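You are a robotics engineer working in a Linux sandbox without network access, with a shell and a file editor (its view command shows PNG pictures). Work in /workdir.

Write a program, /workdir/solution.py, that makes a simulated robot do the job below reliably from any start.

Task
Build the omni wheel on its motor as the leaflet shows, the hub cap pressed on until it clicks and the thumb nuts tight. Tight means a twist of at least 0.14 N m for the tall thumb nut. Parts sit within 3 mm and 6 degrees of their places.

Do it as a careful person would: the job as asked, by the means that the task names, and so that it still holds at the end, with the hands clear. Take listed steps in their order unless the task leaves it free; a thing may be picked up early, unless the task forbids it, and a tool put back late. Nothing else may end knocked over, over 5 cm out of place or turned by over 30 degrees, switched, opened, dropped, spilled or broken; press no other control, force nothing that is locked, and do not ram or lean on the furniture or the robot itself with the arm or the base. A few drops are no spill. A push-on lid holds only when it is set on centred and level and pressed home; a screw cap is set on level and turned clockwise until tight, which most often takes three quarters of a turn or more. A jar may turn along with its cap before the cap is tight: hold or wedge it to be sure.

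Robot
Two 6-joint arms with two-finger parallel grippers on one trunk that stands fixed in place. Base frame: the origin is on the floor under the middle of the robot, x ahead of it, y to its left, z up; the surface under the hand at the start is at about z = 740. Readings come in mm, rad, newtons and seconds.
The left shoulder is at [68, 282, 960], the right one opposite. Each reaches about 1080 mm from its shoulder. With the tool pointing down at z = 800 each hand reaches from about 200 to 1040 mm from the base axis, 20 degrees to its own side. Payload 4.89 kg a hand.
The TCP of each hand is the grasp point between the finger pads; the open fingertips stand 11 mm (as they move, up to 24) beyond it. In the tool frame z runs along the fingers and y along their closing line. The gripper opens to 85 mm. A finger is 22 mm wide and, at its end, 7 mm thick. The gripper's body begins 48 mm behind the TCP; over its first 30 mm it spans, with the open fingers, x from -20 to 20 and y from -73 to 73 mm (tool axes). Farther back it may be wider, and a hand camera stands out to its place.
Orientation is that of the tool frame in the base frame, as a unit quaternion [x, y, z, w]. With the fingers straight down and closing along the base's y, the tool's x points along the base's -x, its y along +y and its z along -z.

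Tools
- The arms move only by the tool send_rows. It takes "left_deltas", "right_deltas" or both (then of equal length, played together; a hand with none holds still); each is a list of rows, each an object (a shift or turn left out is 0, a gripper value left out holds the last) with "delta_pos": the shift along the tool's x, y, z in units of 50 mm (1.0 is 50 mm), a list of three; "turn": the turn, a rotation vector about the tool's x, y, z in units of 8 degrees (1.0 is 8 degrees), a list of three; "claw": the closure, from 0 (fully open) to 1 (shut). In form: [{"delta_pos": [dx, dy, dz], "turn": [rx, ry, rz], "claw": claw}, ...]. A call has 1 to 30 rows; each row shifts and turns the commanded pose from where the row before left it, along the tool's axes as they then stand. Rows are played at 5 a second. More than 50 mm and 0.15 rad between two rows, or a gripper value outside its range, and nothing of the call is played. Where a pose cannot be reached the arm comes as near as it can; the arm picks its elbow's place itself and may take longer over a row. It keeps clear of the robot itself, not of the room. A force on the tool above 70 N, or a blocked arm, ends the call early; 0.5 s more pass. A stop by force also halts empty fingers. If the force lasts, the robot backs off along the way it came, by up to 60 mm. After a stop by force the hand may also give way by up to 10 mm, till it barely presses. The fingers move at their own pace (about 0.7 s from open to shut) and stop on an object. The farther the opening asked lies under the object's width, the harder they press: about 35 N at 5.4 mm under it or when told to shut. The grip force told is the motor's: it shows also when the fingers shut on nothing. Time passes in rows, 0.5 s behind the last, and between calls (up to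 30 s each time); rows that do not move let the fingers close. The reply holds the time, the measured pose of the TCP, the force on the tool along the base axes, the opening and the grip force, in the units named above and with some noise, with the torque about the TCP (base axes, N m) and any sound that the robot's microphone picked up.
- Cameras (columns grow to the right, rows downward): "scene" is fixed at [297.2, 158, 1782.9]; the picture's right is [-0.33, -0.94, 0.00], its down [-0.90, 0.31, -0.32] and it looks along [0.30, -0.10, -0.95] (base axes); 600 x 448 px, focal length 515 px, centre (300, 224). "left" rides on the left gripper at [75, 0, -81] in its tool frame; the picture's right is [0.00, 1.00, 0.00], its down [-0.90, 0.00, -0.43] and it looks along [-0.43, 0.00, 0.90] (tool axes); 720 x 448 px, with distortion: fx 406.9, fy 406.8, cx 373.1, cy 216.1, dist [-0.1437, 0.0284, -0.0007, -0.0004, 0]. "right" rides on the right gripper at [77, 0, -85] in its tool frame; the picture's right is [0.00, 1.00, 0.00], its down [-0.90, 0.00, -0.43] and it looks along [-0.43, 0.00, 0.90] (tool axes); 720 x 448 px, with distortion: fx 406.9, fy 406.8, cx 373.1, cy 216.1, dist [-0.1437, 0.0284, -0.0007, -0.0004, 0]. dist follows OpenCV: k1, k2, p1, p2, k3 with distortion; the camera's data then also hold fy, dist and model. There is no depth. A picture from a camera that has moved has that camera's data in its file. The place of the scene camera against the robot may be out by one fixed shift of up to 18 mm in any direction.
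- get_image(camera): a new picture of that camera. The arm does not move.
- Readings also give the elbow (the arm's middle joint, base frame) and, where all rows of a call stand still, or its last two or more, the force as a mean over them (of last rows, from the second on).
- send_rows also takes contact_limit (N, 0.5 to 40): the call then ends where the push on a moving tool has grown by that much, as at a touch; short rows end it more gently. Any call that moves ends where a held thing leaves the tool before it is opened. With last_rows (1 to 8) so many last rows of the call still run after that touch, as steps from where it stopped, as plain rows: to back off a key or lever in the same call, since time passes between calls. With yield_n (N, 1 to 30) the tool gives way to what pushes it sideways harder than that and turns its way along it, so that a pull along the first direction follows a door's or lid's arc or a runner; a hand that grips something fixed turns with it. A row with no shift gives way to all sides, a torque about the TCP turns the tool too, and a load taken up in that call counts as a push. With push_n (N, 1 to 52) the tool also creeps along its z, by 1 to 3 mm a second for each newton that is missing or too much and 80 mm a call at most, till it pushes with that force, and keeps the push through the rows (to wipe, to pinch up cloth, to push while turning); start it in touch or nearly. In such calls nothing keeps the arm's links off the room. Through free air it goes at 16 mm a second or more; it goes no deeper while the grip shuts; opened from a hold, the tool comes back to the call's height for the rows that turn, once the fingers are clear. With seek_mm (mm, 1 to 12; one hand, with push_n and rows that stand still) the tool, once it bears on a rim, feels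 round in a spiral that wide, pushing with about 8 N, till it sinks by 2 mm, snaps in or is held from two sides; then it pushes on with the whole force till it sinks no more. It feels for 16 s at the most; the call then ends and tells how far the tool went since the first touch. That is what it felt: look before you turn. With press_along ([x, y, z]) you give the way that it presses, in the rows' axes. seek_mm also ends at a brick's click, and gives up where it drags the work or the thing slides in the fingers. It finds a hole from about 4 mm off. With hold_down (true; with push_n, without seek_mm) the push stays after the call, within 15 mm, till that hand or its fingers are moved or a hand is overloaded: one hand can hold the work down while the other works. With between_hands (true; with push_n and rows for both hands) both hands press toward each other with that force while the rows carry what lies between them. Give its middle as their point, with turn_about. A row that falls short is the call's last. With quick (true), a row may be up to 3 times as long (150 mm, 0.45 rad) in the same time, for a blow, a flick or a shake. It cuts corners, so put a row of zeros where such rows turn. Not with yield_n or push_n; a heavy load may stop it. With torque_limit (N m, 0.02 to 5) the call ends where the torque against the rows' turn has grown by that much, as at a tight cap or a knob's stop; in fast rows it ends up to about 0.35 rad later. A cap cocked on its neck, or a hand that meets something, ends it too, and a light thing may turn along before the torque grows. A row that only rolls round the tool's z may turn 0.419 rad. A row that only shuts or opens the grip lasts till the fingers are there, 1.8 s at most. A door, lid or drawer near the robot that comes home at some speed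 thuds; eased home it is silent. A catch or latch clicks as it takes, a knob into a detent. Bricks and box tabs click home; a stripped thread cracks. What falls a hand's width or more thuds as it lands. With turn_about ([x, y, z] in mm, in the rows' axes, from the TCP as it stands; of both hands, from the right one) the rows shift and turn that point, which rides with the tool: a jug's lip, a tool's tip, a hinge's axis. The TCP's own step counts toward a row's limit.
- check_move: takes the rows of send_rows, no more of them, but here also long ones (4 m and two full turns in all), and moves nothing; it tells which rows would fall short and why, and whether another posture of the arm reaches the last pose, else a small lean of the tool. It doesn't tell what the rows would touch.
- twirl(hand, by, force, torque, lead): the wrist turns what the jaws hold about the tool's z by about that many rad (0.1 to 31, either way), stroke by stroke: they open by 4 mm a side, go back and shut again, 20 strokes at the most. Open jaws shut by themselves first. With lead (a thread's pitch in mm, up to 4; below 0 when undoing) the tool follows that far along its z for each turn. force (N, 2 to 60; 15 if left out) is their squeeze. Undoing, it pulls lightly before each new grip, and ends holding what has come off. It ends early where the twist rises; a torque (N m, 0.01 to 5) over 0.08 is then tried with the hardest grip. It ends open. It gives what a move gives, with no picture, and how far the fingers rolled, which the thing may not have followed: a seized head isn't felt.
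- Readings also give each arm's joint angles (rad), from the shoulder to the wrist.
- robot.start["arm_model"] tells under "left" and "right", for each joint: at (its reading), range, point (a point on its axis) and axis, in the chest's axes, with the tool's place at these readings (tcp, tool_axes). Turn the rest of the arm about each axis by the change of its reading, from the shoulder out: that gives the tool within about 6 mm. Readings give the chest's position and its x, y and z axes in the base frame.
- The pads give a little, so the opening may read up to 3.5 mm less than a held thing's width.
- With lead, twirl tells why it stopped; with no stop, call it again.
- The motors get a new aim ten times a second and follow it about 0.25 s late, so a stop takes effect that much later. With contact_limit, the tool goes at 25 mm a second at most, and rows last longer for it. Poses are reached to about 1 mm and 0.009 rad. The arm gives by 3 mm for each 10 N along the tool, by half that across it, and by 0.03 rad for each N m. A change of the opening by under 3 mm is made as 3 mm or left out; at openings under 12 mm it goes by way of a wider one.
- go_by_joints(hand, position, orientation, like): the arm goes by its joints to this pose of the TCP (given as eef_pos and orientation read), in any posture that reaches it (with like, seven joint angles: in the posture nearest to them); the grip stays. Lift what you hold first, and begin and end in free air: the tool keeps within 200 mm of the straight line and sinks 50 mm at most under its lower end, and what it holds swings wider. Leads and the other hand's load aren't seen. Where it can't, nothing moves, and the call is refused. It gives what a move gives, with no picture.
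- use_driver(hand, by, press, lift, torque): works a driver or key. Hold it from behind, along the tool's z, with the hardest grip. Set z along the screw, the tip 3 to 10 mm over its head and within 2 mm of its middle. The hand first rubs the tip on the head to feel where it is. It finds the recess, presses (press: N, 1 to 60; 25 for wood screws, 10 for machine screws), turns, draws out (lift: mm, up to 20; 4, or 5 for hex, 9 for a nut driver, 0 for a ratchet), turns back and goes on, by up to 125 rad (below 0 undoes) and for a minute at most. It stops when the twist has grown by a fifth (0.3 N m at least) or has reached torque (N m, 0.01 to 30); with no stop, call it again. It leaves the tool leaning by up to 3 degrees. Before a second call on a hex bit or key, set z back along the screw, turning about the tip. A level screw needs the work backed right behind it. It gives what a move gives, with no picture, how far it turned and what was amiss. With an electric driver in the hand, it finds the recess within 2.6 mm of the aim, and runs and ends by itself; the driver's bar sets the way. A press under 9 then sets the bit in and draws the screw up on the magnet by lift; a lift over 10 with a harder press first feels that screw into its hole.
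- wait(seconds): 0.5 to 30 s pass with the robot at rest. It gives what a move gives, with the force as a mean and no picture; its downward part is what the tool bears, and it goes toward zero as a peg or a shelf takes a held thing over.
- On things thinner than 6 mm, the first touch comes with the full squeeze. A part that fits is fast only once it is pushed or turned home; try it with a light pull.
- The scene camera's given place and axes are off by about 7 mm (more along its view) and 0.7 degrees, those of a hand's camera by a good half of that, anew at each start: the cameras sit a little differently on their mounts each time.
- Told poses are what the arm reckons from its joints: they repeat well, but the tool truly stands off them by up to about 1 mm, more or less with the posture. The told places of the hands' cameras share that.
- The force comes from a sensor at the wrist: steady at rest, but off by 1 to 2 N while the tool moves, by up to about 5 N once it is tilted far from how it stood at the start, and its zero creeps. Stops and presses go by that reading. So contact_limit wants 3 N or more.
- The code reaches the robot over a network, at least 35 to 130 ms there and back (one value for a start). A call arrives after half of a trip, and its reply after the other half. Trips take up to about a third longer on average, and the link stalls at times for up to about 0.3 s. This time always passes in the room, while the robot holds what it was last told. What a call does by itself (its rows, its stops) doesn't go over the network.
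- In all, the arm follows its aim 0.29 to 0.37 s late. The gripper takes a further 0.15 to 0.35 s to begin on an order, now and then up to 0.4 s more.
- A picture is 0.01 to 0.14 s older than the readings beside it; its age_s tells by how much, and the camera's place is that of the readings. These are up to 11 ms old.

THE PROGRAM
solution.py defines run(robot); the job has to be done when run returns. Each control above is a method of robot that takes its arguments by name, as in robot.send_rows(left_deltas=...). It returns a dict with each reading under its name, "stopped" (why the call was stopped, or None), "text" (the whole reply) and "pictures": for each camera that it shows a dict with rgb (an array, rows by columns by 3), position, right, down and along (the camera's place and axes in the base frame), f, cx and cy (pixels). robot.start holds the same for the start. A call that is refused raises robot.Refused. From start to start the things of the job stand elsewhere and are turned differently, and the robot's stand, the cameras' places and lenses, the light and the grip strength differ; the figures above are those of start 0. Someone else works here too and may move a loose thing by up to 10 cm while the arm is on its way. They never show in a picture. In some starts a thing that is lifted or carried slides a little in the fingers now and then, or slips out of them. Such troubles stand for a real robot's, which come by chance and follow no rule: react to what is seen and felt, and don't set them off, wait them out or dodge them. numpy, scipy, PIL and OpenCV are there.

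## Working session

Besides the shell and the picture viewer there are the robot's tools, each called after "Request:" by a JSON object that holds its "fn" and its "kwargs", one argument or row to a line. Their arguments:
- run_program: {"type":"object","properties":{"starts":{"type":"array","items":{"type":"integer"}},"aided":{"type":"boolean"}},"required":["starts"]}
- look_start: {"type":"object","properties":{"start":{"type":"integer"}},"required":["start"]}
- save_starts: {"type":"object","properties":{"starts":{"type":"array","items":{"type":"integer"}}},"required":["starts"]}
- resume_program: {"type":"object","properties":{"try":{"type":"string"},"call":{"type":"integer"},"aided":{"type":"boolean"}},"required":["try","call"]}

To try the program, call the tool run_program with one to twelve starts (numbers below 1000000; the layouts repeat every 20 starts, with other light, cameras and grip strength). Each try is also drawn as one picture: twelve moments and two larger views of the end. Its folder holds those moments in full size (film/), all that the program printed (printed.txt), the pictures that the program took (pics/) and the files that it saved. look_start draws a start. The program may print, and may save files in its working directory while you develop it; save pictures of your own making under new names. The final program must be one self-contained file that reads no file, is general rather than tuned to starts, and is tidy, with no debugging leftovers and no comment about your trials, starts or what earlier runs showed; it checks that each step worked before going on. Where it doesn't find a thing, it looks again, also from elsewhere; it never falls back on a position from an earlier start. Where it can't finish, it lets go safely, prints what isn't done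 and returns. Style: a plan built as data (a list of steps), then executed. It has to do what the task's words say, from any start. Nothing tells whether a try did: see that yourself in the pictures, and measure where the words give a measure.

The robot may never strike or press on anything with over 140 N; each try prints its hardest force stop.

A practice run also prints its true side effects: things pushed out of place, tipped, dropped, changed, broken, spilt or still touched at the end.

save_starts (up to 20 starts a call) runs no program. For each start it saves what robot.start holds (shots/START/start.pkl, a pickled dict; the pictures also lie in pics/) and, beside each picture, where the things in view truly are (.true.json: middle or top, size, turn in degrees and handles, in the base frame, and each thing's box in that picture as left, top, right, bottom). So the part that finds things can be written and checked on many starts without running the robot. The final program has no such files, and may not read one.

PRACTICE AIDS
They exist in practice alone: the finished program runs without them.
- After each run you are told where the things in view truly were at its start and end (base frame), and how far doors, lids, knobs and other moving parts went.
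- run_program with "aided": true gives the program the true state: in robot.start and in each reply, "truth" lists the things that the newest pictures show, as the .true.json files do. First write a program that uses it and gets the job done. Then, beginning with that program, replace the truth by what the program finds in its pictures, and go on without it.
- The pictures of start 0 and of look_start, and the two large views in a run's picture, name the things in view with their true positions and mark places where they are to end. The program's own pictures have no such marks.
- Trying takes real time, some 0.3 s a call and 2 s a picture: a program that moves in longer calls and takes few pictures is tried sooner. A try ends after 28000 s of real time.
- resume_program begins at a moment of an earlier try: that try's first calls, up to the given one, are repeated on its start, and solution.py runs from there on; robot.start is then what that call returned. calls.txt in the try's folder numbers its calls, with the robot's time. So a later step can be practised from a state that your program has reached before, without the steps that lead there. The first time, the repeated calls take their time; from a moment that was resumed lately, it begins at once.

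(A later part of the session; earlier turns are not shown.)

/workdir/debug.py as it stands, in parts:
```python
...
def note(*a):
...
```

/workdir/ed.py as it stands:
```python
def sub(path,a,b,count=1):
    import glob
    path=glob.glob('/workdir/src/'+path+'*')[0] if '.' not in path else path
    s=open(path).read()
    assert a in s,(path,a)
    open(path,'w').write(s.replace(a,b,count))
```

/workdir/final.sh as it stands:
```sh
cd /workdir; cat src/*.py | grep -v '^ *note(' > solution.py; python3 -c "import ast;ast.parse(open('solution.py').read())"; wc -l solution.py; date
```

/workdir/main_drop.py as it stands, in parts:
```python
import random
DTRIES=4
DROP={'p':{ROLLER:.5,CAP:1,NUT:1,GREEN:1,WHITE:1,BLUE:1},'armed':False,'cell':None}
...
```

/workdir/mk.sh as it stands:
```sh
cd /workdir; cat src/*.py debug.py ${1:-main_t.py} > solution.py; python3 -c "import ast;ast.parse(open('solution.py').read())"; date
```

View /workdir/tmp/s.png

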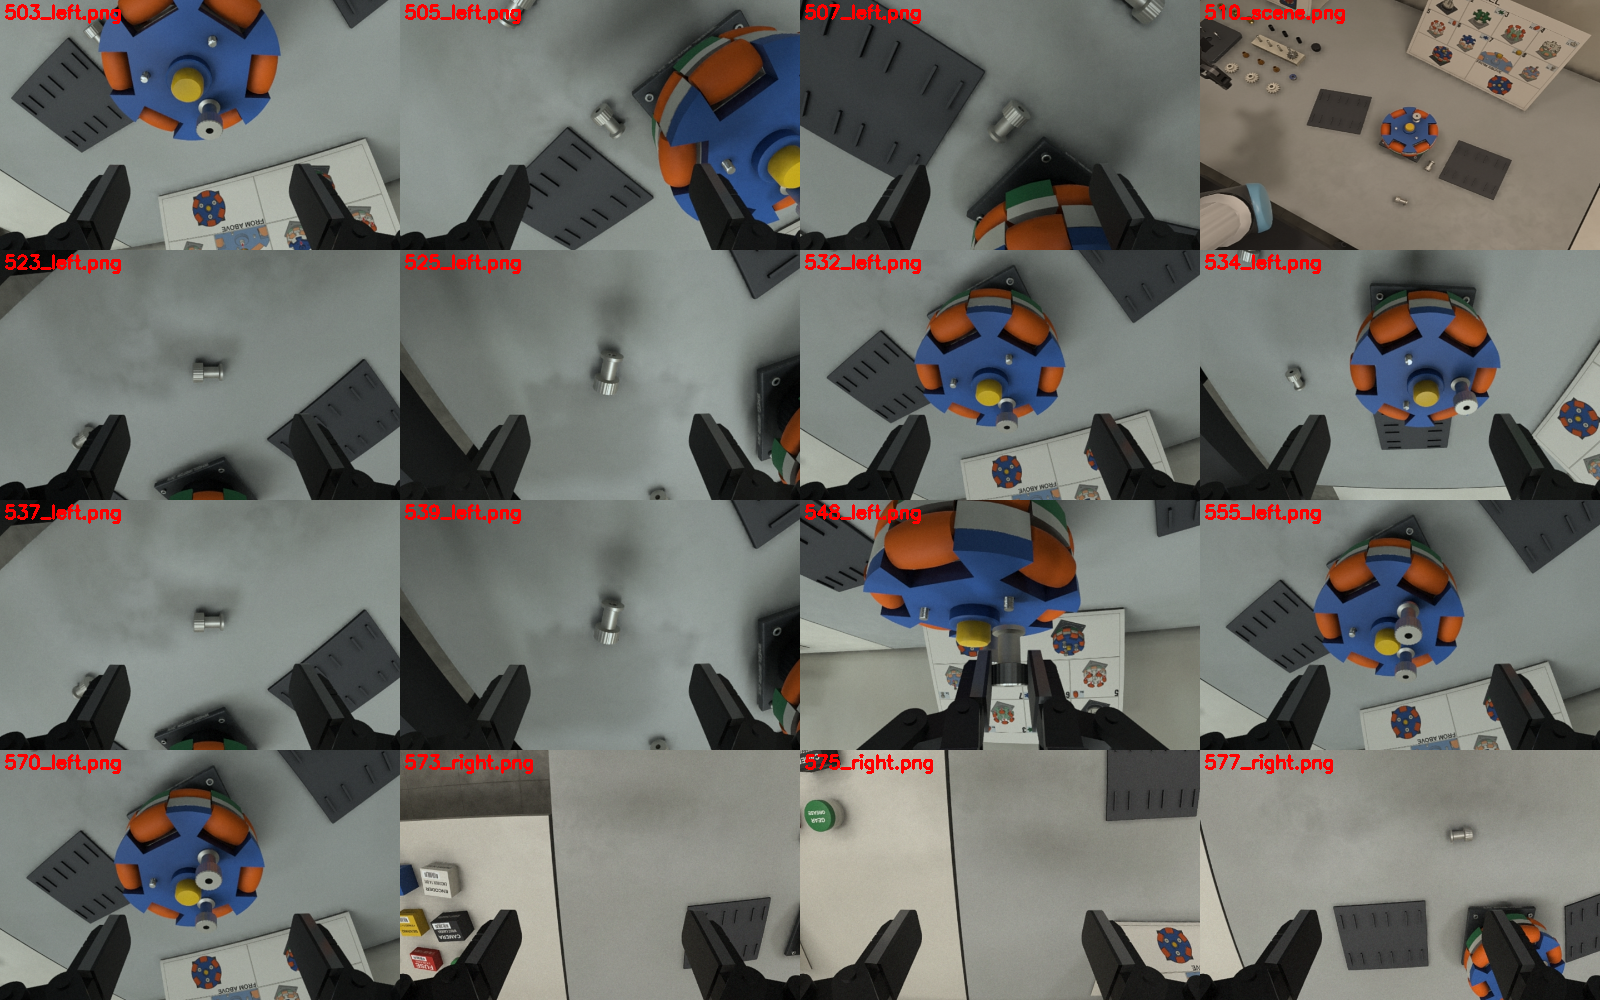

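```bash
cd /workdir && sed -i 's/^DTRIES=4/DTRIES=7/' main_drop.py && sh mk.sh main_drop.py
```

```text
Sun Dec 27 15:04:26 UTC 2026
```

Request:
{"fn": "run_program", "kwargs": {
  "starts": [131,132,133,134,135,136,137,138]
}}

```text
start 131: the program ran to its end; ended at 1612 s after 788 calls; force stops 0; side effects: none; picture: runs/025_start131/film.png
truly, at the start (base frame, mm): wheel disc middle [761.0, 230.0, 753.0], turned 109.0 degrees; wheel disc middle [779.0, -12.0, 758.0], turned -80.0 degrees; wheel disc middle [789.0, -202.0, 750.0], turned -92.0 degrees; wheel roller middle [538.0, 279.0, 758.0], turned 68.0 degrees; wheel roller middle [517.0, 226.0, 758.0], turned 68.0 degrees; wheel roller middle [496.0, 173.0, 758.0], turned 68.0 degrees; wheel roller middle [616.0, 247.0, 758.0], turned 68.0 degrees; wheel roller middle [595.0, 195.0, 758.0], turned 68.0 degrees; wheel roller middle [574.0, 142.0, 758.0], turned 68.0 degrees; wheel roller middle [559.0, -192.0, 758.0], turned 94.0 degrees; wheel roller middle [563.0, -249.0, 758.0], turned 94.0 degrees; wheel roller middle [568.0, -306.0, 758.0], turned 94.0 degrees; wheel roller middle [643.0, -186.0, 758.0], turned 94.0 degrees; wheel roller middle [647.0, -242.0, 758.0], turned 94.0 degrees; wheel roller middle [652.0, -299.0, 758.0], turned 94.0 degrees; hub cap middle [592.0, -399.0, 747.0], turned -88.0 degrees
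truly, at the end (base frame, mm): wheel disc middle [605.0, -10.0, 799.0], turned 30.0 degrees; wheel disc middle [605.0, -10.0, 821.0], turned 150.0 degrees; wheel disc middle [605.0, -10.0, 841.0], turned -90.0 degrees; wheel roller middle [542.0, -10.0, 827.0], turned 0.0 degrees; wheel roller middle [636.0, 44.0, 827.0], turned 60.0 degrees; wheel roller middle [667.0, -9.0, 827.0], turned 0.0 degrees; wheel roller middle [574.0, 45.0, 827.0], turned -60.0 degrees; wheel roller middle [574.0, -63.0, 827.0], turned 60.0 degrees; wheel roller middle [551.0, 21.0, 800.0], turned -30.0 degrees; wheel roller middle [636.0, -64.0, 827.0], turned -60.0 degrees; hub cap middle [605.0, -10.0, 860.0], turned -90.0 degrees; tall thumb nut middle [640.0, -10.0, 865.0], turned -98.0 degrees; tall thumb nut middle [587.0, -40.0, 865.0], turned -156.0 degrees; tall thumb nut middle [587.0, 20.0, 865.0], turned -54.0 degrees; planet gear middle [558.0, 595.0, 750.0], turned -90.0 degrees; planet gear middle [558.0, 515.0, 750.0], turned -90.0 degrees
lay the green disc: the green disc slipped
lay lower roller 1: the roller slipped
lay lower roller 2: the roller slipped
lay lower roller 3: the roller slipped
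lay the white disc: the white disc slipped
lay upper roller 2: the roller slipped
lay upper roller 6: the roller slipped
lay the blue disc: the blue disc slipped
set the hub cap on: the hub cap slipped
set thumb nut 1 on: the thumb nut slipped
set thumb nut 2 on: the fingers did not get hold of the thumb nut
set thumb nut 2 on: the thumb nut slipped
set thumb nut 3 on: the thumb nut slipped
empty the hands: the thumb nut slipped
[c788 p162 t1612] ALL DONE
real time 2340 cpu 170

start 132: the program ran to its end; ended at 1842 s after 870 calls; force stops 0; side effects: none; picture: runs/025_start132/film.png
truly, at the start (base frame, mm): wheel disc middle [763.0, 364.0, 753.0], turned -76.0 degrees; wheel disc middle [776.0, 160.0, 758.0], turned -96.0 degrees; wheel disc middle [762.0, -37.0, 750.0], turned -99.0 degrees; wheel roller middle [485.0, 399.0, 758.0], turned 100.0 degrees; wheel roller middle [495.0, 343.0, 758.0], turned 100.0 degrees; wheel roller middle [505.0, 287.0, 758.0], turned 100.0 degrees; wheel roller middle [568.0, 414.0, 758.0], turned 100.0 degrees; wheel roller middle [578.0, 358.0, 758.0], turned 100.0 degrees; wheel roller middle [587.0, 301.0, 758.0], turned 100.0 degrees; wheel roller middle [490.0, 31.0, 758.0], turned 73.0 degrees; wheel roller middle [474.0, -24.0, 758.0], turned 73.0 degrees; wheel roller middle [457.0, -79.0, 758.0], turned 73.0 degrees; wheel roller middle [571.0, 6.0, 758.0], turned 73.0 degrees; wheel roller middle [554.0, -48.0, 758.0], turned 73.0 degrees; wheel roller middle [538.0, -103.0, 758.0], turned 73.0 degrees; hub cap middle [475.0, -195.0, 747.0], turned 173.0 degrees
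truly, at the end (base frame, mm): wheel disc middle [603.0, 140.0, 799.0], turned -92.0 degrees; wheel disc middle [603.0, 140.0, 821.0], turned -92.0 degrees; wheel disc middle [604.0, 140.0, 841.0], turned -92.0 degrees; wheel roller middle [632.0, 85.0, 827.0], turned -62.0 degrees; wheel roller middle [541.0, 142.0, 827.0], turned 178.0 degrees; wheel roller middle [636.0, 192.0, 827.0], turned -122.0 degrees; wheel roller middle [570.0, 87.0, 827.0], turned 58.0 degrees; wheel roller middle [574.0, 194.0, 827.0], turned 118.0 degrees; wheel roller middle [665.0, 138.0, 827.0], turned 178.0 degrees; wheel roller middle [548.0, 110.0, 800.0], turned -152.0 degrees; wheel roller middle [601.0, 78.0, 800.0], turned 88.0 degrees; wheel roller middle [550.0, 172.0, 800.0], turned -32.0 degrees; hub cap middle [603.0, 139.0, 860.0], turned -95.0 degrees; tall thumb nut middle [587.0, 170.0, 865.0], turned 137.0 degrees; tall thumb nut middle [585.0, 110.0, 865.0], turned -161.0 degrees; tall thumb nut middle [638.0, 139.0, 865.0], turned -179.0 degrees
lay the green disc: the green disc slipped
lay lower roller 1: the roller slipped
lay lower roller 2: the roller slipped
lay lower roller 3: the roller slipped
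lay the white disc: the white disc slipped
lay upper roller 4: the roller slipped
lay upper roller 5: the roller slipped
lay the blue disc: the blue disc slipped
lay the blue disc: the blue disc sits askew in the fingers
set the hub cap on: the hub cap slipped
set the hub cap on: the fingers did not get hold of the hub cap
set thumb nut 1 on: the thumb nut slipped
set thumb nut 2 on: the thumb nut slipped
set thumb nut 3 on: the thumb nut slipped
[c870 p175 t1842] ALL DONE
real time 2907 cpu 226

start 133: the program ran to its end; ended at 1741 s after 764 calls; force stops 0; side effects: none; picture: runs/025_start133/film.png
truly, at the start (base frame, mm): wheel disc middle [733.0, 239.0, 753.0], turned -95.0 degrees; wheel disc middle [768.0, 41.0, 758.0], turned -96.0 degrees; wheel disc middle [782.0, -143.0, 750.0], turned 5.0 degrees; wheel roller middle [501.0, 292.0, 758.0], turned 78.0 degrees; wheel roller middle [489.0, 236.0, 758.0], turned 78.0 degrees; wheel roller middle [477.0, 180.0, 758.0], turned 78.0 degrees; wheel roller middle [583.0, 274.0, 758.0], turned 78.0 degrees; wheel roller middle [571.0, 218.0, 758.0], turned 78.0 degrees; wheel roller middle [559.0, 163.0, 758.0], turned 78.0 degrees; wheel roller middle [572.0, -93.0, 758.0], turned 87.0 degrees; wheel roller middle [569.0, -150.0, 758.0], turned 87.0 degrees; wheel roller middle [566.0, -207.0, 758.0], turned 87.0 degrees; wheel roller middle [656.0, -97.0, 758.0], turned 87.0 degrees; wheel roller middle [653.0, -154.0, 758.0], turned 87.0 degrees; wheel roller middle [650.0, -211.0, 758.0], turned 87.0 degrees; hub cap middle [702.0, -346.0, 747.0], turned 74.0 degrees
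truly, at the end (base frame, mm): wheel disc middle [604.0, 40.0, 799.0], turned -90.0 degrees; wheel disc middle [605.0, 40.0, 821.0], turned -90.0 degrees; wheel disc middle [605.0, 40.0, 841.0], turned 30.0 degrees; wheel roller middle [636.0, -13.0, 827.0], turned -60.0 degrees; wheel roller middle [573.0, -14.0, 827.0], turned 60.0 degrees; wheel roller middle [573.0, 94.0, 827.0], turned 120.0 degrees; wheel roller middle [542.0, 40.0, 827.0], turned 0.0 degrees; wheel roller middle [667.0, 41.0, 827.0], turned 0.0 degrees; wheel roller middle [550.0, 9.0, 800.0], turned 30.0 degrees; wheel roller middle [635.0, 94.0, 827.0], turned -120.0 degrees; wheel roller middle [550.0, 70.0, 800.0], turned -30.0 degrees; hub cap middle [605.0, 40.0, 860.0], turned 137.0 degrees; tall thumb nut middle [587.0, 70.0, 865.0], turned 70.0 degrees; tall thumb nut middle [640.0, 40.0, 865.0], turned 101.0 degrees; tall thumb nut middle [587.0, 10.0, 865.0], turned -50.0 degrees; encoder box middle [490.0, -680.0, 755.0], turned -96.0 degrees
lay the green disc: the green disc slipped
lay lower roller 1: the roller slipped
lay lower roller 2: the roller slipped
lay lower roller 4: the roller slipped
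lay lower roller 6: the roller slipped
lay the white disc: the white disc slipped
lay upper roller 3: the roller slipped
lay upper roller 4: the roller slipped
lay upper roller 6: the roller slipped
lay the blue disc: the blue disc slipped
set the hub cap on: the hub cap slipped
set thumb nut 1 on: the thumb nut slipped
set thumb nut 2 on: the thumb nut slipped
set thumb nut 2 on: the right arm fell short
set thumb nut 3 on: the thumb nut slipped
[c764 p163 t1741] ALL DONE
real time 2521 cpu 246

start 134: the program ran to its end; ended at 1948 s after 870 calls; force stops 0; side effects: none; picture: runs/025_start134/film.png
truly, at the start (base frame, mm): wheel disc middle [779.0, 241.0, 753.0], turned -89.0 degrees; wheel disc middle [784.0, 56.0, 758.0], turned -91.0 degrees; wheel disc middle [780.0, -158.0, 750.0], turned 90.0 degrees; wheel roller middle [546.0, 313.0, 758.0], turned 103.0 degrees; wheel roller middle [559.0, 258.0, 758.0], turned 103.0 degrees; wheel roller middle [571.0, 202.0, 758.0], turned 103.0 degrees; wheel roller middle [628.0, 332.0, 758.0], turned 103.0 degrees; wheel roller middle [641.0, 276.0, 758.0], turned 103.0 degrees; wheel roller middle [653.0, 220.0, 758.0], turned 103.0 degrees; wheel roller middle [546.0, -140.0, 758.0], turned 91.0 degrees; wheel roller middle [547.0, -197.0, 758.0], turned 91.0 degrees; wheel roller middle [548.0, -254.0, 758.0], turned 91.0 degrees; wheel roller middle [630.0, -139.0, 758.0], turned 91.0 degrees; wheel roller middle [631.0, -196.0, 758.0], turned 91.0 degrees; wheel roller middle [632.0, -253.0, 758.0], turned 91.0 degrees; hub cap middle [652.0, -368.0, 747.0], turned -158.0 degrees
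truly, at the end (base frame, mm): wheel disc middle [605.0, 40.0, 799.0], turned -91.0 degrees; wheel disc middle [605.0, 40.0, 821.0], turned -91.0 degrees; wheel disc middle [605.0, 40.0, 841.0], turned 150.0 degrees; wheel roller middle [573.0, -14.0, 827.0], turned 59.0 degrees; wheel roller middle [574.0, 94.0, 827.0], turned 119.0 degrees; wheel roller middle [667.0, 39.0, 827.0], turned 0.0 degrees; wheel roller middle [636.0, -15.0, 827.0], turned 119.0 degrees; wheel roller middle [543.0, 40.0, 827.0], turned 179.0 degrees; wheel roller middle [637.0, 93.0, 827.0], turned -121.0 degrees; wheel roller middle [551.0, 71.0, 800.0], turned 149.0 degrees; wheel roller middle [604.0, -22.0, 800.0], turned 89.0 degrees; wheel roller middle [550.0, 9.0, 800.0], turned 29.0 degrees; wheel roller middle [606.0, 102.0, 800.0], turned -91.0 degrees; hub cap middle [605.0, 39.0, 860.0], turned -37.0 degrees; tall thumb nut middle [640.0, 40.0, 865.0], turned -45.0 degrees; tall thumb nut middle [587.0, 9.0, 865.0], turned -124.0 degrees
lay the green disc: the green disc slipped
lay lower roller 2: the roller slipped
lay lower roller 3: the roller slipped
lay lower roller 4: the roller slipped
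lay lower roller 5: the roller slipped
lay the white disc: the white disc slipped
lay upper roller 1: the roller slipped
lay upper roller 3: the roller slipped
lay upper roller 5: the roller slipped
lay the blue disc: the blue disc slipped
set the hub cap on: the hub cap slipped
set the hub cap on: the left arm fell short
set the hub cap on: the left arm fell short
set thumb nut 1 on: the thumb nut slipped
set thumb nut 2 on: the thumb nut slipped
set thumb nut 3 on: the thumb nut slipped
[c870 p176 t1948] ALL DONE
real time 2879 cpu 254

start 135: the program ran to its end; ended at 1643 s after 699 calls; force stops 0; side effects: none; picture: runs/025_start135/film.png
truly, at the start (base frame, mm): wheel disc middle [840.0, 345.0, 753.0], turned 95.0 degrees; wheel disc middle [843.0, 141.0, 758.0], turned -89.0 degrees; wheel disc middle [805.0, -25.0, 750.0], turned -178.0 degrees; wheel roller middle [601.0, 377.0, 758.0], turned 99.0 degrees; wheel roller middle [611.0, 320.0, 758.0], turned 99.0 degrees; wheel roller middle [620.0, 264.0, 758.0], turned 99.0 degrees; wheel roller middle [684.0, 390.0, 758.0], turned 99.0 degrees; wheel roller middle [694.0, 334.0, 758.0], turned 99.0 degrees; wheel roller middle [703.0, 278.0, 758.0], turned 99.0 degrees; wheel roller middle [562.0, 22.0, 758.0], turned 79.0 degrees; wheel roller middle [551.0, -34.0, 758.0], turned 79.0 degrees; wheel roller middle [540.0, -90.0, 758.0], turned 79.0 degrees; wheel roller middle [645.0, 5.0, 758.0], turned 79.0 degrees; wheel roller middle [633.0, -51.0, 758.0], turned 79.0 degrees; wheel roller middle [622.0, -107.0, 758.0], turned 79.0 degrees; hub cap middle [465.0, -87.0, 747.0], turned -155.0 degrees
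truly, at the end (base frame, mm): wheel disc middle [655.0, 140.0, 799.0], turned 31.0 degrees; wheel disc middle [656.0, 140.0, 821.0], turned -90.0 degrees; wheel disc middle [655.0, 140.0, 841.0], turned 150.0 degrees; wheel roller middle [625.0, 86.0, 827.0], turned 60.0 degrees; wheel roller middle [624.0, 194.0, 827.0], turned 120.0 degrees; wheel roller middle [686.0, 86.0, 827.0], turned 120.0 degrees; wheel roller middle [593.0, 140.0, 827.0], turned 180.0 degrees; wheel roller middle [687.0, 193.0, 827.0], turned -120.0 degrees; wheel roller middle [718.0, 140.0, 827.0], turned 180.0 degrees; wheel roller middle [656.0, 78.0, 800.0], turned 91.0 degrees; hub cap middle [655.0, 140.0, 860.0], turned 148.0 degrees; tall thumb nut middle [690.0, 140.0, 865.0], turned -167.0 degrees; tall thumb nut middle [638.0, 170.0, 865.0], turned -11.0 degrees; tall thumb nut middle [638.0, 109.0, 865.0], turned 63.0 degrees; encoder box middle [540.0, -580.0, 755.0], turned -96.0 degrees; planet gear middle [608.0, 585.0, 750.0], turned -90.0 degrees
lay the green disc: the green disc slipped
lay lower roller 1: the roller slipped
lay lower roller 2: the roller slipped
lay lower roller 3: the roller slipped
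lay the white disc: the white disc slipped
lay upper roller 1: the roller slipped
lay upper roller 2: the roller slipped
lay the blue disc: the blue disc slipped
set the hub cap on: the hub cap slipped
set thumb nut 1 on: the thumb nut slipped
set thumb nut 1 on: the fingers did not get hold of the thumb nut
set thumb nut 2 on: the thumb nut slipped
set thumb nut 2 on: the fingers did not get hold of the thumb nut
set thumb nut 3 on: the thumb nut slipped
[c699 p157 t1643] ALL DONE
real time 2399 cpu 276

start 136: the program ran to its end; ended at 2178 s after 946 calls; force stops 0; side effects: none; picture: runs/025_start136/film.png
truly, at the start (base frame, mm): wheel disc middle [768.0, 330.0, 753.0], turned -91.0 degrees; wheel disc middle [787.0, 31.0, 758.0], turned 83.0 degrees; wheel disc middle [788.0, -177.0, 750.0], turned -81.0 degrees; wheel roller middle [558.0, 326.0, 758.0], turned 67.0 degrees; wheel roller middle [535.0, 274.0, 758.0], turned 67.0 degrees; wheel roller middle [513.0, 222.0, 758.0], turned 67.0 degrees; wheel roller middle [635.0, 293.0, 758.0], turned 67.0 degrees; wheel roller middle [612.0, 241.0, 758.0], turned 67.0 degrees; wheel roller middle [590.0, 188.0, 758.0], turned 67.0 degrees; wheel roller middle [563.0, -86.0, 758.0], turned 89.0 degrees; wheel roller middle [562.0, -143.0, 758.0], turned 89.0 degrees; wheel roller middle [561.0, -200.0, 758.0], turned 89.0 degrees; wheel roller middle [647.0, -88.0, 758.0], turned 89.0 degrees; wheel roller middle [646.0, -145.0, 758.0], turned 89.0 degrees; wheel roller middle [645.0, -202.0, 758.0], turned 89.0 degrees; hub cap middle [601.0, -304.0, 747.0], turned 76.0 degrees
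truly, at the end (base frame, mm): wheel disc middle [605.0, 40.0, 799.0], turned -91.0 degrees; wheel disc middle [605.0, 40.0, 821.0], turned 30.0 degrees; wheel disc middle [605.0, 40.0, 841.0], turned -90.0 degrees; wheel roller middle [93.0, -167.0, 59.0], turned 11.0 degrees; wheel roller middle [575.0, 93.0, 827.0], turned -60.0 degrees; wheel roller middle [667.0, 40.0, 827.0], turned 0.0 degrees; wheel roller middle [544.0, 40.0, 827.0], turned 0.0 degrees; wheel roller middle [637.0, 93.0, 827.0], turned -120.0 degrees; wheel roller middle [658.0, 9.0, 800.0], turned 149.0 degrees; wheel roller middle [574.0, -14.0, 827.0], turned -120.0 degrees; wheel roller middle [551.0, 9.0, 800.0], turned 29.0 degrees; wheel roller middle [552.0, 71.0, 800.0], turned -31.0 degrees; hub cap middle [605.0, 40.0, 860.0], turned 106.0 degrees; tall thumb nut middle [588.0, 10.0, 865.0], turned 92.0 degrees; tall thumb nut middle [640.0, 40.0, 865.0], turned 77.0 degrees; tall thumb nut middle [588.0, 70.0, 865.0], turned 126.0 degrees
lay the green disc: the green disc slipped
lay lower roller 1: the roller slipped
lay lower roller 6: the roller slipped
lay the white disc: the white disc slipped
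lay upper roller 1: the roller slipped
lay upper roller 2: the roller slipped
lay upper roller 3: the roller slipped
lay upper roller 4: the roller slipped
lay upper roller 5: the roller slipped
lay upper roller 6: no roller to be had
lay upper roller 6: no roller to be had
lay upper roller 6: no roller to be had
lay upper roller 6: no roller to be had
lay upper roller 6: no roller to be had
lay upper roller 6: no roller to be had
lay upper roller 6: no roller to be had
[c642 p205 t1430] GAVE UP lay upper roller 6
lay the blue disc: the blue disc slipped
set the hub cap on: the hub cap slipped
set thumb nut 1 on: the thumb nut slipped
set thumb nut 2 on: the thumb nut slipped
set thumb nut 3 on: the thumb nut slipped
[c946 p278 t2178] ALL DONE
real time 3396 cpu 347

start 137: the program ran to its end; ended at 1430 s after 642 calls; force stops 0; side effects: none; picture: runs/025_start137/film.png
truly, at the start (base frame, mm): wheel disc middle [737.0, 366.0, 753.0], turned -90.0 degrees; wheel disc middle [834.0, 148.0, 758.0], turned -88.0 degrees; wheel disc middle [823.0, -109.0, 750.0], turned -96.0 degrees; wheel roller middle [493.0, 309.0, 758.0], turned 91.0 degrees; wheel roller middle [494.0, 252.0, 758.0], turned 91.0 degrees; wheel roller middle [496.0, 195.0, 758.0], turned 91.0 degrees; wheel roller middle [577.0, 311.0, 758.0], turned 91.0 degrees; wheel roller middle [578.0, 254.0, 758.0], turned 91.0 degrees; wheel roller middle [580.0, 197.0, 758.0], turned 91.0 degrees; wheel roller middle [571.0, -78.0, 758.0], turned 83.0 degrees; wheel roller middle [565.0, -135.0, 758.0], turned 83.0 degrees; wheel roller middle [558.0, -191.0, 758.0], turned 83.0 degrees; wheel roller middle [655.0, -88.0, 758.0], turned 83.0 degrees; wheel roller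 middle [648.0, -145.0, 758.0], turned 83.0 degrees; wheel roller middle [641.0, -201.0, 758.0], turned 83.0 degrees; hub cap middle [817.0, -304.0, 747.0], turned 52.0 degrees
truly, at the end (base frame, mm): wheel disc middle [655.0, 90.0, 799.0], turned -91.0 degrees; wheel disc middle [882.0, 143.0, 758.0], turned -123.0 degrees; wheel disc middle [823.0, -109.0, 750.0], turned -96.0 degrees; wheel roller middle [493.0, 309.0, 758.0], turned 91.0 degrees; wheel roller middle [494.0, 252.0, 758.0], turned 91.0 degrees; wheel roller middle [496.0, 195.0, 758.0], turned 91.0 degrees; wheel roller middle [577.0, 311.0, 758.0], turned 91.0 degrees; wheel roller middle [578.0, 254.0, 758.0], turned 91.0 degrees; wheel roller middle [708.0, 120.0, 800.0], turned 30.0 degrees; wheel roller middle [572.0, -78.0, 758.0], turned 83.0 degrees; wheel roller middle [653.0, 28.0, 800.0], turned 90.0 degrees; wheel roller middle [601.0, 121.0, 800.0], turned -30.0 degrees; wheel roller middle [708.0, 58.0, 800.0], turned 150.0 degrees; wheel roller middle [601.0, 59.0, 800.0], turned -151.0 degrees; wheel roller middle [656.0, 152.0, 800.0], turned 89.0 degrees; hub cap middle [817.0, -304.0, 747.0], turned 52.0 degrees
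lay the green disc: the green disc slipped
lay lower roller 1: the roller slipped
lay lower roller 1: the fingers did not get hold of the roller
lay lower roller 1: the fingers did not get hold of the roller
lay lower roller 1: the fingers did not get hold of the roller
lay lower roller 1: the fingers did not get hold of the roller
lay lower roller 1: the fingers did not get hold of the roller
lay lower roller 2: the roller slipped
lay lower roller 4: the roller slipped
lay lower roller 5: the roller slipped
lay the white disc: the white disc slipped
lay the white disc: the white disc slipped
lay the white disc: no white disc to be had
lay the white disc: no white disc to be had
lay the white disc: no white disc to be had
lay the white disc: no white disc to be had
lay the white disc: no white disc to be had
[c641 p202 t1426] GAVE UP lay the white disc
real time 1958 cpu 169

start 138: the program ran to its end; ended at 1978 s after 843 calls; force stops 0; side effects: none; picture: runs/025_start138/film.png
truly, at the start (base frame, mm): wheel disc middle [682.0, 266.0, 753.0], turned -99.0 degrees; wheel disc middle [734.0, 64.0, 758.0], turned -88.0 degrees; wheel disc middle [727.0, -105.0, 750.0], turned -90.0 degrees; wheel roller middle [445.0, 336.0, 758.0], turned 75.0 degrees; wheel roller middle [429.0, 282.0, 758.0], turned 75.0 degrees; wheel roller middle [414.0, 227.0, 758.0], turned 75.0 degrees; wheel roller middle [526.0, 314.0, 758.0], turned 75.0 degrees; wheel roller middle [510.0, 259.0, 758.0], turned 75.0 degrees; wheel roller middle [495.0, 204.0, 758.0], turned 75.0 degrees; wheel roller middle [516.0, -15.0, 758.0], turned 82.0 degrees; wheel roller middle [508.0, -71.0, 758.0], turned 82.0 degrees; wheel roller middle [501.0, -128.0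, 758.0], turned 82.0 degrees; wheel roller middle [599.0, -26.0, 758.0], turned 82.0 degrees; wheel roller middle [592.0, -82.0, 758.0], turned 82.0 degrees; wheel roller middle [584.0, -139.0, 758.0], turned 82.0 degrees; hub cap middle [853.0, -160.0, 747.0], turned -151.0 degrees
truly, at the end (base frame, mm): wheel disc middle [555.0, 90.0, 799.0], turned -91.0 degrees; wheel disc middle [554.0, 90.0, 821.0], turned -90.0 degrees; wheel disc middle [555.0, 90.0, 841.0], turned -90.0 degrees; wheel roller middle [523.0, 36.0, 827.0], turned -120.0 degrees; wheel roller middle [492.0, 91.0, 827.0], turned 180.0 degrees; wheel roller middle [585.0, 143.0, 827.0], turned -120.0 degrees; wheel roller middle [524.0, 144.0, 827.0], turned 120.0 degrees; wheel roller middle [585.0, 36.0, 827.0], turned -60.0 degrees; wheel roller middle [617.0, 90.0, 827.0], turned 180.0 degrees; wheel roller middle [501.0, 121.0, 800.0], turned 149.0 degrees; wheel roller middle [500.0, 59.0, 800.0], turned 29.0 degrees; hub cap middle [555.0, 90.0, 860.0], turned 19.0 degrees; tall thumb nut middle [590.0, 90.0, 865.0], turned -123.0 degrees; tall thumb nut middle [537.0, 60.0, 865.0], turned -160.0 degrees; tall thumb nut middle [537.0, 120.0, 865.0], turned 119.0 degrees; encoder box middle [440.0, -630.0, 755.0], turned -96.0 degrees
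lay the green disc: the green disc slipped
lay lower roller 1: the roller slipped
lay lower roller 2: the roller slipped
lay lower roller 3: the roller slipped
lay lower roller 5: the roller slipped
lay lower roller 5: the fingers did not get hold of the roller
lay the white disc: the white disc slipped
lay upper roller 2: the roller slipped
lay upper roller 3: the roller slipped
lay upper roller 4: the roller slipped
lay upper roller 5: the roller slipped
lay the blue disc: the blue disc slipped
set the hub cap on: the hub cap slipped
set the hub cap on: the left arm fell short
set thumb nut 1 on: the thumb nut slipped
set thumb nut 2 on: the thumb nut slipped
set thumb nut 3 on: the thumb nut slipped
[c843 p176 t1978] ALL DONE
real time 2917 cpu 281
```

```bash
cd /workdir; grep -c "DROP" runs/025_*/log.txt; grep -n "white" runs/025_start137/log.txt | head -24 | cut -c1-230; sed -n '/DROP white/,+22p' runs/025_start137/log.txt | cut -c1-230; echo; awk '/next: lay lower roller 1/{f=1} /next: lay lower roller 2/{f=0} f' runs/025_start137/log.txt | grep -v "seated\|wheel \[" | cut -c1-200
```

```text
runs/025_start131/log.txt:11
runs/025_start132/log.txt:12
runs/025_start133/log.txt:14
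runs/025_start134/log.txt:14
runs/025_start135/log.txt:12
runs/025_start136/log.txt:13
runs/025_start137/log.txt:6
runs/025_start138/log.txt:15
2:[c5 p1 t13] motor [651.96  87.58 740.     0.     0.     0.39] shift [-10.04  -0.42] back 907.36 {'green disc': 2, 'white disc': 2, 'blue disc': 2, 'roller': 12, 'hub cap': 1}
208:[c354 p75 t808] == next: lay the white disc
216:[c359 p77 t822] examine white disc [834. 150. 740.] False [(([843.2, 143.3, 740. ]), 1.0)]
220:[c365 p77 t833] !! DROP white disc [ 31.21   8.92 131.82   0.09   0.03   0.49]
221:[c366 p77 t836] !! TROUBLE lay the white disc the white disc slipped
222:[c371 p78 t844] seated white disc False [-0.27 -0.25 -0.62] 0.4 0.24
223:[c373 p79 t847] seated white disc False [ 0.91 -0.4  -0.55] 0.33 0.27
224:[c375 p80 t850] examine white disc [686.39  98.2  859.89] True [(([767.7, 132.9, 778.7]), 0.97)]
225:[c377 p81 t856] examine white disc [767.69 132.86 778.71] True [(([768. , 133.2, 777.8]), 1.0)]
231:[c388 p82 t887] !! TROUBLE lay the white disc the white disc slipped
232:[c393 p83 t894] seated white disc False [ 0.35 -1.23 -2.  ] 1.8 0.22
233:[c395 p84 t897] seated white disc False [-0.19  0.2   0.31] 0.68 0.28
234:[c397 p85 t900] examine white disc [654.54  90.4  869.89] True []
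235:[c399 p86 t905] examine white disc [424. 633. 740.] False []
236:[c403 p88 t911] examine white disc [423. 624. 740.] False []
237:[c405 p89 t914] examine white disc [463. 631. 740.] False []
246:[c425 p98 t965] examine white disc [880.94 142.47 739.02] False []
251:[c437 p104 t992] examine white disc [424. 634. 740.] True []
252:[c439 p105 t994] examine white disc [463. 633. 740.] True []
253:[c441 p106 t999] examine white disc [654.67  89.53 785.59] True []
254:[c441 p106 t999] !! TROUBLE lay the white disc no white disc to be had
264:[c447 p109 t1007] seated white disc False [-0.21 -0.33 -1.68] 0.36 0.22
265:[c449 p110 t1010] seated white disc False [-0.15  0.31  0.08] 0.95 0.26
266:[c453 p112 t1018] examine white disc [423. 625. 740.] False []
[c365 p77 t833] !! DROP white disc [ 31.21   8.92 131.82   0.09   0.03   0.49]
[c366 p77 t836] !! TROUBLE lay the white disc the white disc slipped
[c371 p78 t844] seated white disc False [-0.27 -0.25 -0.62] 0.4 0.24
[c373 p79 t847] seated white disc False [ 0.91 -0.4  -0.55] 0.33 0.27
[c375 p80 t850] examine white disc [686.39  98.2  859.89] True [(([767.7, 132.9, 778.7]), 0.97)]
[c377 p81 t856] examine white disc [767.69 132.86 778.71] True [(([768. , 133.2, 777.8]), 1.0)]
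[c380 p82 t868] two views [ 768.12  133.17  777.8   -23.57  -21.25 -113.84] 15.88 [0.99 0.99] [0.99 0.38]
[c380 p82 t868] route 10.37 grasp [ 793.12  140.75  824.15 -172.18  -20.37 -179.05] place [ 652.83   89.53  856.56 -180.     10.   -179.9 ] lean 21.76 10.0
[c385 p82 t880] at grasp [ 0.1   0.51 -0.45] [ 1.1 -0.9 -0.4] back [17.13  7.09 46.44]
[c386 p82 t882] gripped 35.9 20.6 [ 1.4 -0.8  0.1]
[c388 p82 t887]    >> send_rows stopped in row 10 (left hand): the held thing left the tool; the commanded pose is now the measured one
[c388 p82 t887] !! TROUBLE lay the white disc the white disc slipped
[c393 p83 t894] seated white disc False [ 0.35 -1.23 -2.  ] 1.8 0.22
[c395 p84 t897] seated white disc False [-0.19  0.2   0.31] 0.68 0.28
[c397 p85 t900] examine white disc [654.54  90.4  869.89] True []
[c399 p86 t905] examine white disc [424. 633. 740.] False []
[c403 p88 t911] examine white disc [423. 624. 740.] False []
[c405 p89 t914] examine white disc [463. 631. 740.] False []
[c408 p90 t920] sweep [ 430. -300.  740.] []
[c410 p91 t924] sweep [ 720. -300.  740.] []
[c412 p92 t929] sweep [430. -30. 740.] []
[c414 p93 t933] sweep [720. -30. 740.] []
[c416 p94 t938] sweep [654.89 -40.47 740.09] []

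[c61 p17 t141] == next: lay lower roller 1
[c63 p18 t144] examine roller [577. 196. 740.] False [(([495.3, 195. , 757.8]), 0.94), (([578.1, 253.8, 757.8]), 0.92), (([576.8, 310.7, 757.8]), 0.84), (([579.4, 196.9, 757.8]), 0.88)]
[c63 p18 t144] route 3.08 grasp [ 579.47  196.93  784.35 -179.92    0.     91.3 ] place [ 708.39  120.49  825.95 -179.95   -0.05 -150.07] lean 0.08 0.07
[c68 p18 t155] at grasp [ 0.35  0.28 -0.45] [-0.3 -0.1  0.7] back [ 0.  0. 32.]
[c69 p18 t157] gripped 38.0 20.6 [-0.2 -0.5  0.9]
[c70 p18 t159] !! DROP roller [ 53.44  30.65 133.92 158.55  89.86 -81.45]
[c71 p18 t164] !! TROUBLE lay lower roller 1 the roller slipped
[c80 p21 t178] examine roller [708.42 120.8  812.97] True [(([747.5, 152.7, 751.5]), 0.96)]
[c82 p22 t186] examine roller [747.5  152.73 751.53] True [(([747.1, 152.9, 752.6]), 0.97)]
[c82 p22 t186] route 13.78 grasp [759.71 148.78 775.53 177.31 -29.97 167.19] place [ 708.39  120.49  825.95 -179.95   -0.05 -150.07] lean 30.08 0.07
[c85 p22 t195]    >> send_rows stopped in row 6 (left hand): touch
[c85 p22 t195] at grasp [ -1.01   0.13 -14.97] [0.5 0.3 0.6] back [ 0.  0. 32.]
[c85 p22 t195] gripped 45.1 0.6 [0.5 0.3 0.6]
[c87 p22 t198] !! TROUBLE lay lower roller 1 the fingers did not get hold of the roller
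[c95 p25 t212] examine roller [747.07 152.93 752.57] True [(([746.7, 152.7, 752.4]), 0.99)]
[c95 p25 t212] route 28.8 grasp [759.4  148.65 775.4  178.18 -29.99 165.96] place [ 708.39  120.49  825.95 -179.95   -0.05 -150.07] lean 30.04 0.07
[c98 p25 t221]    >> send_rows stopped in row 6 (left hand): touch
[c98 p25 t221] at grasp [  0.39  -0.6  -14.7 ] [ 0.6 -0.1  0. ] back [ 0.  0. 32.]
[c98 p25 t221] gripped 45.1 0.0 [ 0.6 -0.1  0. ]
[c100 p25 t223] !! TROUBLE lay lower roller 1 the fingers did not get hold of the roller
[c109 p28 t244] examine roller [746.74 152.68 752.43] True [(([748.5, 153.3, 751.6]), 0.94)]
[c111 p29 t252] two views [748.21 153.05 752.58  91.54  88.6  166.13] 74.59 [0.95 0.9 ] [0.92 0.92]
[c113 p30 t258] relay to [450. -47. 740.] [2. 2. 2. 1. 0. 1. 2. 2. 2. 1. 0. 1. 2. 2. 2. 1. 0. 1. 2. 2. 2. 1. 0. 1.]
[c114 p31 t258] route 10.49 grasp [ 748.21  153.05  772.65 -180.      0.   -140.  ] place [ 449.    -48.    773.02 -180.      0.   -155.  ] lean 0.0 0.0
[c117 p31 t269]    >> send_rows stopped in row 6 (right hand): touch
[c117 p31 t269] at grasp [  1.02  -0.21 -13.55] [-1.3  0.8  1.7] back [ 0.  0. 32.]
[c117 p31 t269] gripped 60.5 0.2 [-1.3  0.8  1.7]
[c119 p31 t272] !! TROUBLE lay lower roller 1 the fingers did not get hold of the roller
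[c129 p34 t299] examine roller [748.21 153.05 752.58] True [(([748.6, 153.3, 751.5]), 0.94)]
[c131 p35 t306] two views [748.29 152.97 752.58  94.69  86.83 169.24] 74.56 [0.94 0.91] [0.92 0.92]
[c133 p36 t312] relay to [450. -46. 740.] [2. 2. 2. 1. 0. 1. 2. 2. 2. 1. 0. 1. 2. 2. 2. 1. 0. 1. 2. 2. 2. 1. 0. 1.]
[c134 p37 t312] route 10.58 grasp [ 748.29  152.97  772.65 -180.      0.   -160.  ] place [ 449.    -48.    773.02  180.      0.   -145.  ] lean 0.0 0.0
[c137 p37 t324]    >> send_rows stopped in row 6 (right hand): touch
[c137 p37 t324] at grasp [  0.01  -0.1  -13.25] [0.1 0.2 1.3] back [ 0.  0. 32.]
[c137 p37 t324] gripped 60.5 0.6 [0.1 0.2 1.3]
[c139 p37 t326] !! TROUBLE lay lower roller 1 the fingers did not get hold of the roller
[c147 p40 t345] examine roller [748.29 152.97 752.58] True [(([747.6, 152.7, 752.6]), 0.97)]
[c147 p40 t345] route 43.8 grasp [760.24 148.65 775.58 178.31 -29.99 165.65] place [ 708.39  120.49  825.95 -179.95   -0.05 -150.07] lean 30.03 0.07
[c150 p40 t354]    >> send_rows stopped in row 6 (left hand): touch
[c150 p40 t354] at grasp [ -0.58   0.1  -12.52] [1.1 0.  0.1] back [ 0.  0. 32.]
[c150 p40 t354] gripped 45.1 0.0 [1.1 0.  0.1]
[c152 p40 t357] !! TROUBLE lay lower roller 1 the fingers did not get hold of the roller
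[c161 p43 t372] examine roller [747.59 152.69 752.6 ] True [(([747.6, 152.8, 752.5]), 0.96)]
[c161 p43 t372] route 58.8 grasp [760.19 148.64 775.5  178.04 -29.99 165.54] place [ 708.39  120.49  825.95 -179.95   -0.05 -150.07] lean 30.04 0.07
[c168 p43 t386] at grasp [-0.02  0.79 -0.6 ] [ 0.4 -0.6  2.4] back [ 0.  0. 32.]
[c169 p43 t389] gripped 38.0 21.1 [0.5 0.2 2.7]
[c172 p44 t394] in hand 0.97 [-0.37 -0.31  0.11 -0.08 -8.97  0.06] width 38.0
[c173 p44 t396] settled [-0.   -0.32 -0.1 ]
[c174 p44 t400] down [ 0.36 -0.28 -0.1 ] [-0.4  0.1  2.6] 0.21
```

View /workdir/runs/025_start137/film.png

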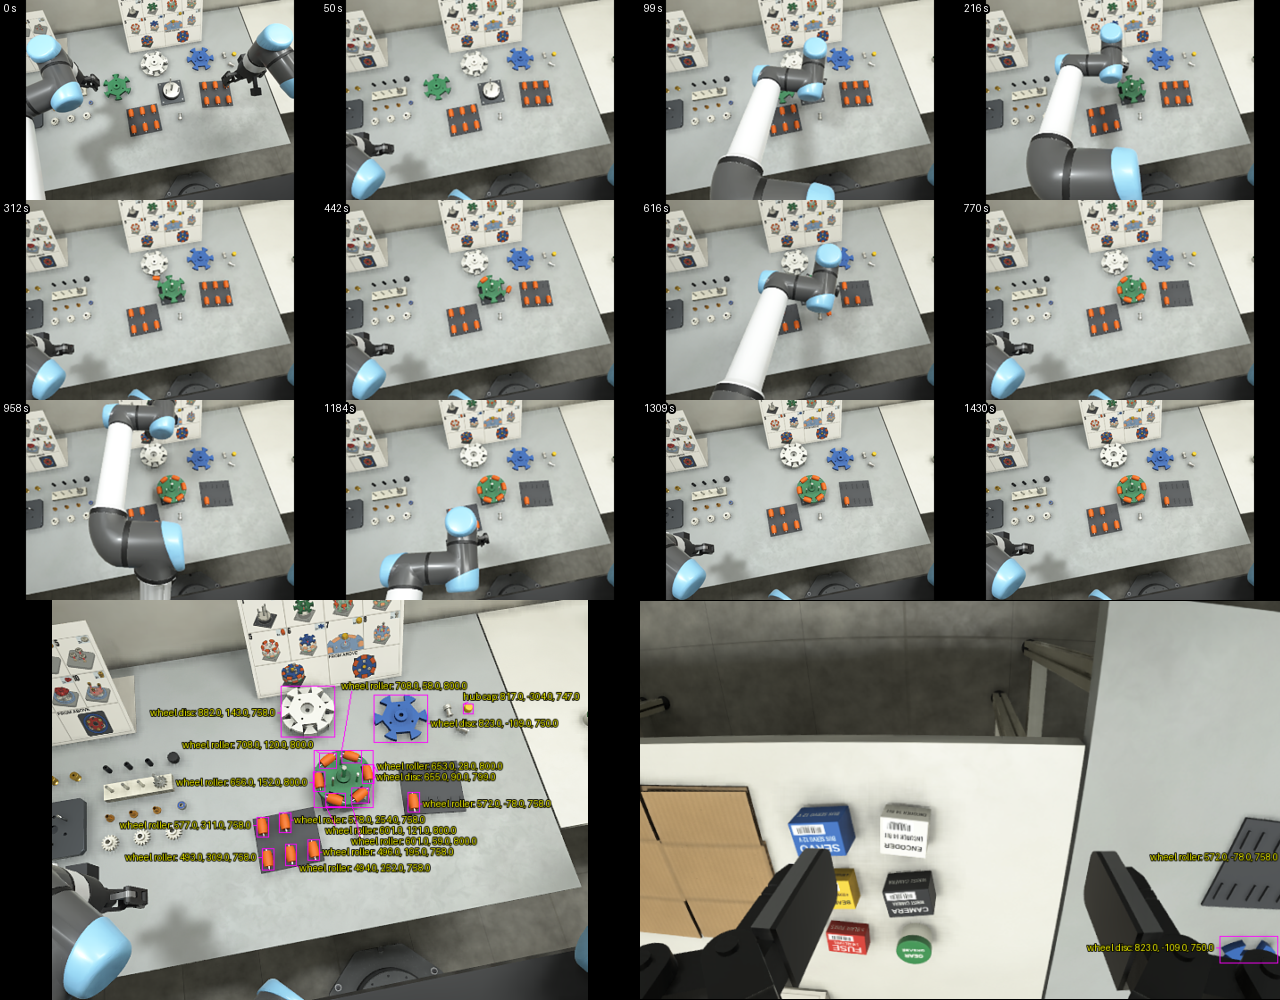

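```bash
cd /workdir && for f in runs/025_start13[348]/log.txt; do echo $f; grep -B4 -A0 "fell short" $f | cut -c1-420; done; grep -c "fell short" runs/0{17,19,21,22,23}_*/log.txt | grep -v ":0"
```

```text
runs/025_start133/log.txt
[c661 p141 t1481] at grasp [ 0.23  0.12 -0.03] [ 1.  -0.5  2. ] back [ 0.  0. 32.]
[c662 p141 t1482] gripped 20.7 30.9 [ 0.9 -0.1  2.2]
[c663 p141 t1484] !! DROP thumb nut [-28.55   8.83 156.33   0.34   5.94 -84.47]
[c664 p141 t1492] !! TROUBLE set thumb nut 2 on the thumb nut slipped
[c667 p141 t1500] !! TROUBLE set thumb nut 2 on the right arm fell short
runs/025_start134/log.txt
[c620 p120 t1327] examine hub cap [425.15 166.   760.69] True [(([426.2, 168.8, 751.3]), 0.99)]
[c622 p121 t1332] relay to [340. 115. 740.] [  0. 239. 236. 234.  inf  inf  inf 230. 231. 232. 233. 237. 238.  inf]
[c622 p121 t1332] route 30.05 grasp [ 414.92  168.86  768.39 -180.     45.22  179.77] place [340.    97.83 766.77 180.   -45.    90.  ] lean 45.22 45.0
[c624 p121 t1344]    >> send_rows left hand out of reach, approached as far as the arm can: row 10 (row 10: the arm would meet the robot's body; short by 19.0 mm and 0.035 rad)
[c624 p121 t1344] !! TROUBLE set the hub cap on the left arm fell short
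--
[c633 p124 t1359] examine hub cap [426.15 168.82 751.26] True [(([426.4, 168.7, 751.1]), 0.96)]
[c635 p125 t1365] relay to [340. 115. 740.] [  0. 239. 236. 234.  inf  inf  inf 230. 231. 232. 233. 237. 238.  inf]
[c635 p125 t1365] route 44.76 grasp [ 415.25  168.72  768.28 -180.     44.81 -179.88] place [ 340.     97.83  766.77 -180.    -45.     90.  ] lean 44.81 45.0
[c637 p125 t1377]    >> send_rows left hand out of reach, approached as far as the arm can: row 10 (row 10: the arm would meet the robot's body; short by 14.0 mm and 0.017 rad)
[c637 p125 t1377] !! TROUBLE set the hub cap on the left arm fell short
runs/025_start138/log.txt
[c597 p122 t1347] two views [ 320.17  145.78  752.23 -172.35   89.57   37.78] -149.87 [0.89 0.85] [0.86 0.71]
[c599 p123 t1353] relay to [381.  61. 740.] [  0.  inf  inf  inf 231. 231. 229. 230. 231. 232. 233. 235.  inf  inf]
[c599 p123 t1353] route 31.26 grasp [ 310.4   140.11  769.32 -180.     45.43 -149.87] place [381.    43.83 766.77 180.   -45.    90.  ] lean 45.43 45.0
[c601 p123 t1366]    >> send_rows left hand out of reach, approached as far as the arm can: row 9 (row 9: the arm would meet the robot's body; short by 24.0 mm and 0.052 rad)
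[c601 p123 t1366] !! TROUBLE set the hub cap on the left arm fell short
runs/017_start61/log.txt:1
runs/019_start80/log.txt:3
runs/019_start85/log.txt:1
runs/019_start89/log.txt:6
```

```bash
cd /workdir && PYTHONPATH=. python3 - <<'E'
from ed import sub
sub('90','TRIES = 7','TRIES = 10')
E
sh final.sh && diff solution.py tmp/final_a.py; python3 tmp/unused.py | tail -1; grep -c "note(\|pickle\|DBG\|DROP" solution.py; grep -n "#" solution.py | grep -v "# ------" | cut -c1-150; tail -50 solution.py; cp solution.py tmp/final_b.py
```

```text
1700 solution.py
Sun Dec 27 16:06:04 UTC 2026
1657c1657
< TRIES = 10
---
> TRIES = 7
undefined set()
0
575:# The fingers hold width, come down at opening, and reach beyond a point at z = at on the part's axis.
576:# They shut on a round stretch of 2 * half in length or, with ends, on the two ends of the part.
660:PINCH = Grip(25, 60, 0, 7, 4, False)  # takes any small part, however it is turned
711:# What a hand holds: held is the part's frame in the tool's frame, and origin the tool frame that puts it back.
713:# spare is the room left to the arm's nearest limit, and yaw is counted on past half a turn as the wrist rolls.
762:        self.trying, self.spurned = [], []  # the tool frame at which it is to grasp or let go, and those that failed
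896:# A place to look for a part, and the frames at which it was seen; one that is astray may lie anyhow, on other things.
923:        self.back = WORK_AREA[1]  # the hands stay short of this x, and so of the leaflet
926:        self.filled = {}  # seat: the frame of its part on the motor, as it was seen
927:        self.begun = set()  # seats that may hold a part
1133:# A part's frame, and posts that cover the like parts round it.
1243:# The part is taken at the tool frame grasp and let go at the tool frame place.
1315:        goals = [raised(rest.frame, 9 * (kind is CAP)) @ twin for twin in kind.twins]  # the cap is too flat
1436:    if kind is ROLLER and abs(depth) < 2.6:  # a roller's outline tells its distance no better than this
1473:    end = 2.2 if kind is CAP else -0.8  # the cap is left loose, to be pressed home afterwards
1496:            if not kind.round and seat.play[1] <= height < 12:  # on its studs, but caught on a roller's end
1540:TIGHT = 0.2  # N m
1556:        cell.begun.add(seat)  # a part that slips may also fall into its seat
1684:        except Exception as trouble:  # a Trouble, a refused call or a fit that broke down
    *[step for n, seat in enumerate(NUT_SEATS, 1) for step in (
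        Step(f"set thumb nut {n} on", fill, (seat,)),
        Step(f"tighten thumb nut {n}", tighten, (seat,)))],
    *[Step(f"check that thumb nut {n} is still tight", tighten, (seat,)) for n, seat in enumerate(NUT_SEATS[:-1], 1)],
    Step("take the hands away", withdraw, ()),
]
TRIES = 10


def empty_hands(cell):
    """Puts back what is still held, and keeps a lead to what has fallen."""
    for arm in cell.arms.values():
        load, arm.load = arm.load, None
        arm.spurned, arm.trying = arm.spurned + arm.trying, []
        if load:
            arm.grip(0)
            if abs(arm.width - load.grip.width) < 4 or (load.kind.round and arm.width > 5):
                arm.load = load._replace(grip=load.grip._replace(width=arm.width))
                put_back(cell, arm)
                continue
            below = (arm.frame @ load.held)[:3, 3]
            below[2] = roof(below[None], cell.posts(), 10)[0]
            cell.leads[load.kind].insert(0, Lead(below, True))
        if arm.width < OPEN - 10:
            arm.grip(arm.width + 8)


def attempt(cell, step, tries):
    """Tries a step until it works, emptying the hands after each failure; false if it never does."""
    for _ in range(tries):
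        try:
            step.action(cell, *step.arguments)
            return True
        except Exception as trouble:  # a Trouble, a refused call or a fit that broke down
            print(f"{step.title}: {trouble}")
            if step.action is not empty_hands:
                attempt(cell, Step("empty the hands", empty_hands, ()), 3)
    return False


def run(robot):
    cell = Cell(robot)
    undone = list(PLAN)
    while undone and attempt(cell, undone[0], TRIES):
        undone.pop(0)
    if undone:
        attempt(cell, PLAN[-1], 2)
        print("Not done: " + "; ".join(step.title for step in undone[:-1] or undone))
    else:
        print("The wheel is built.")
```

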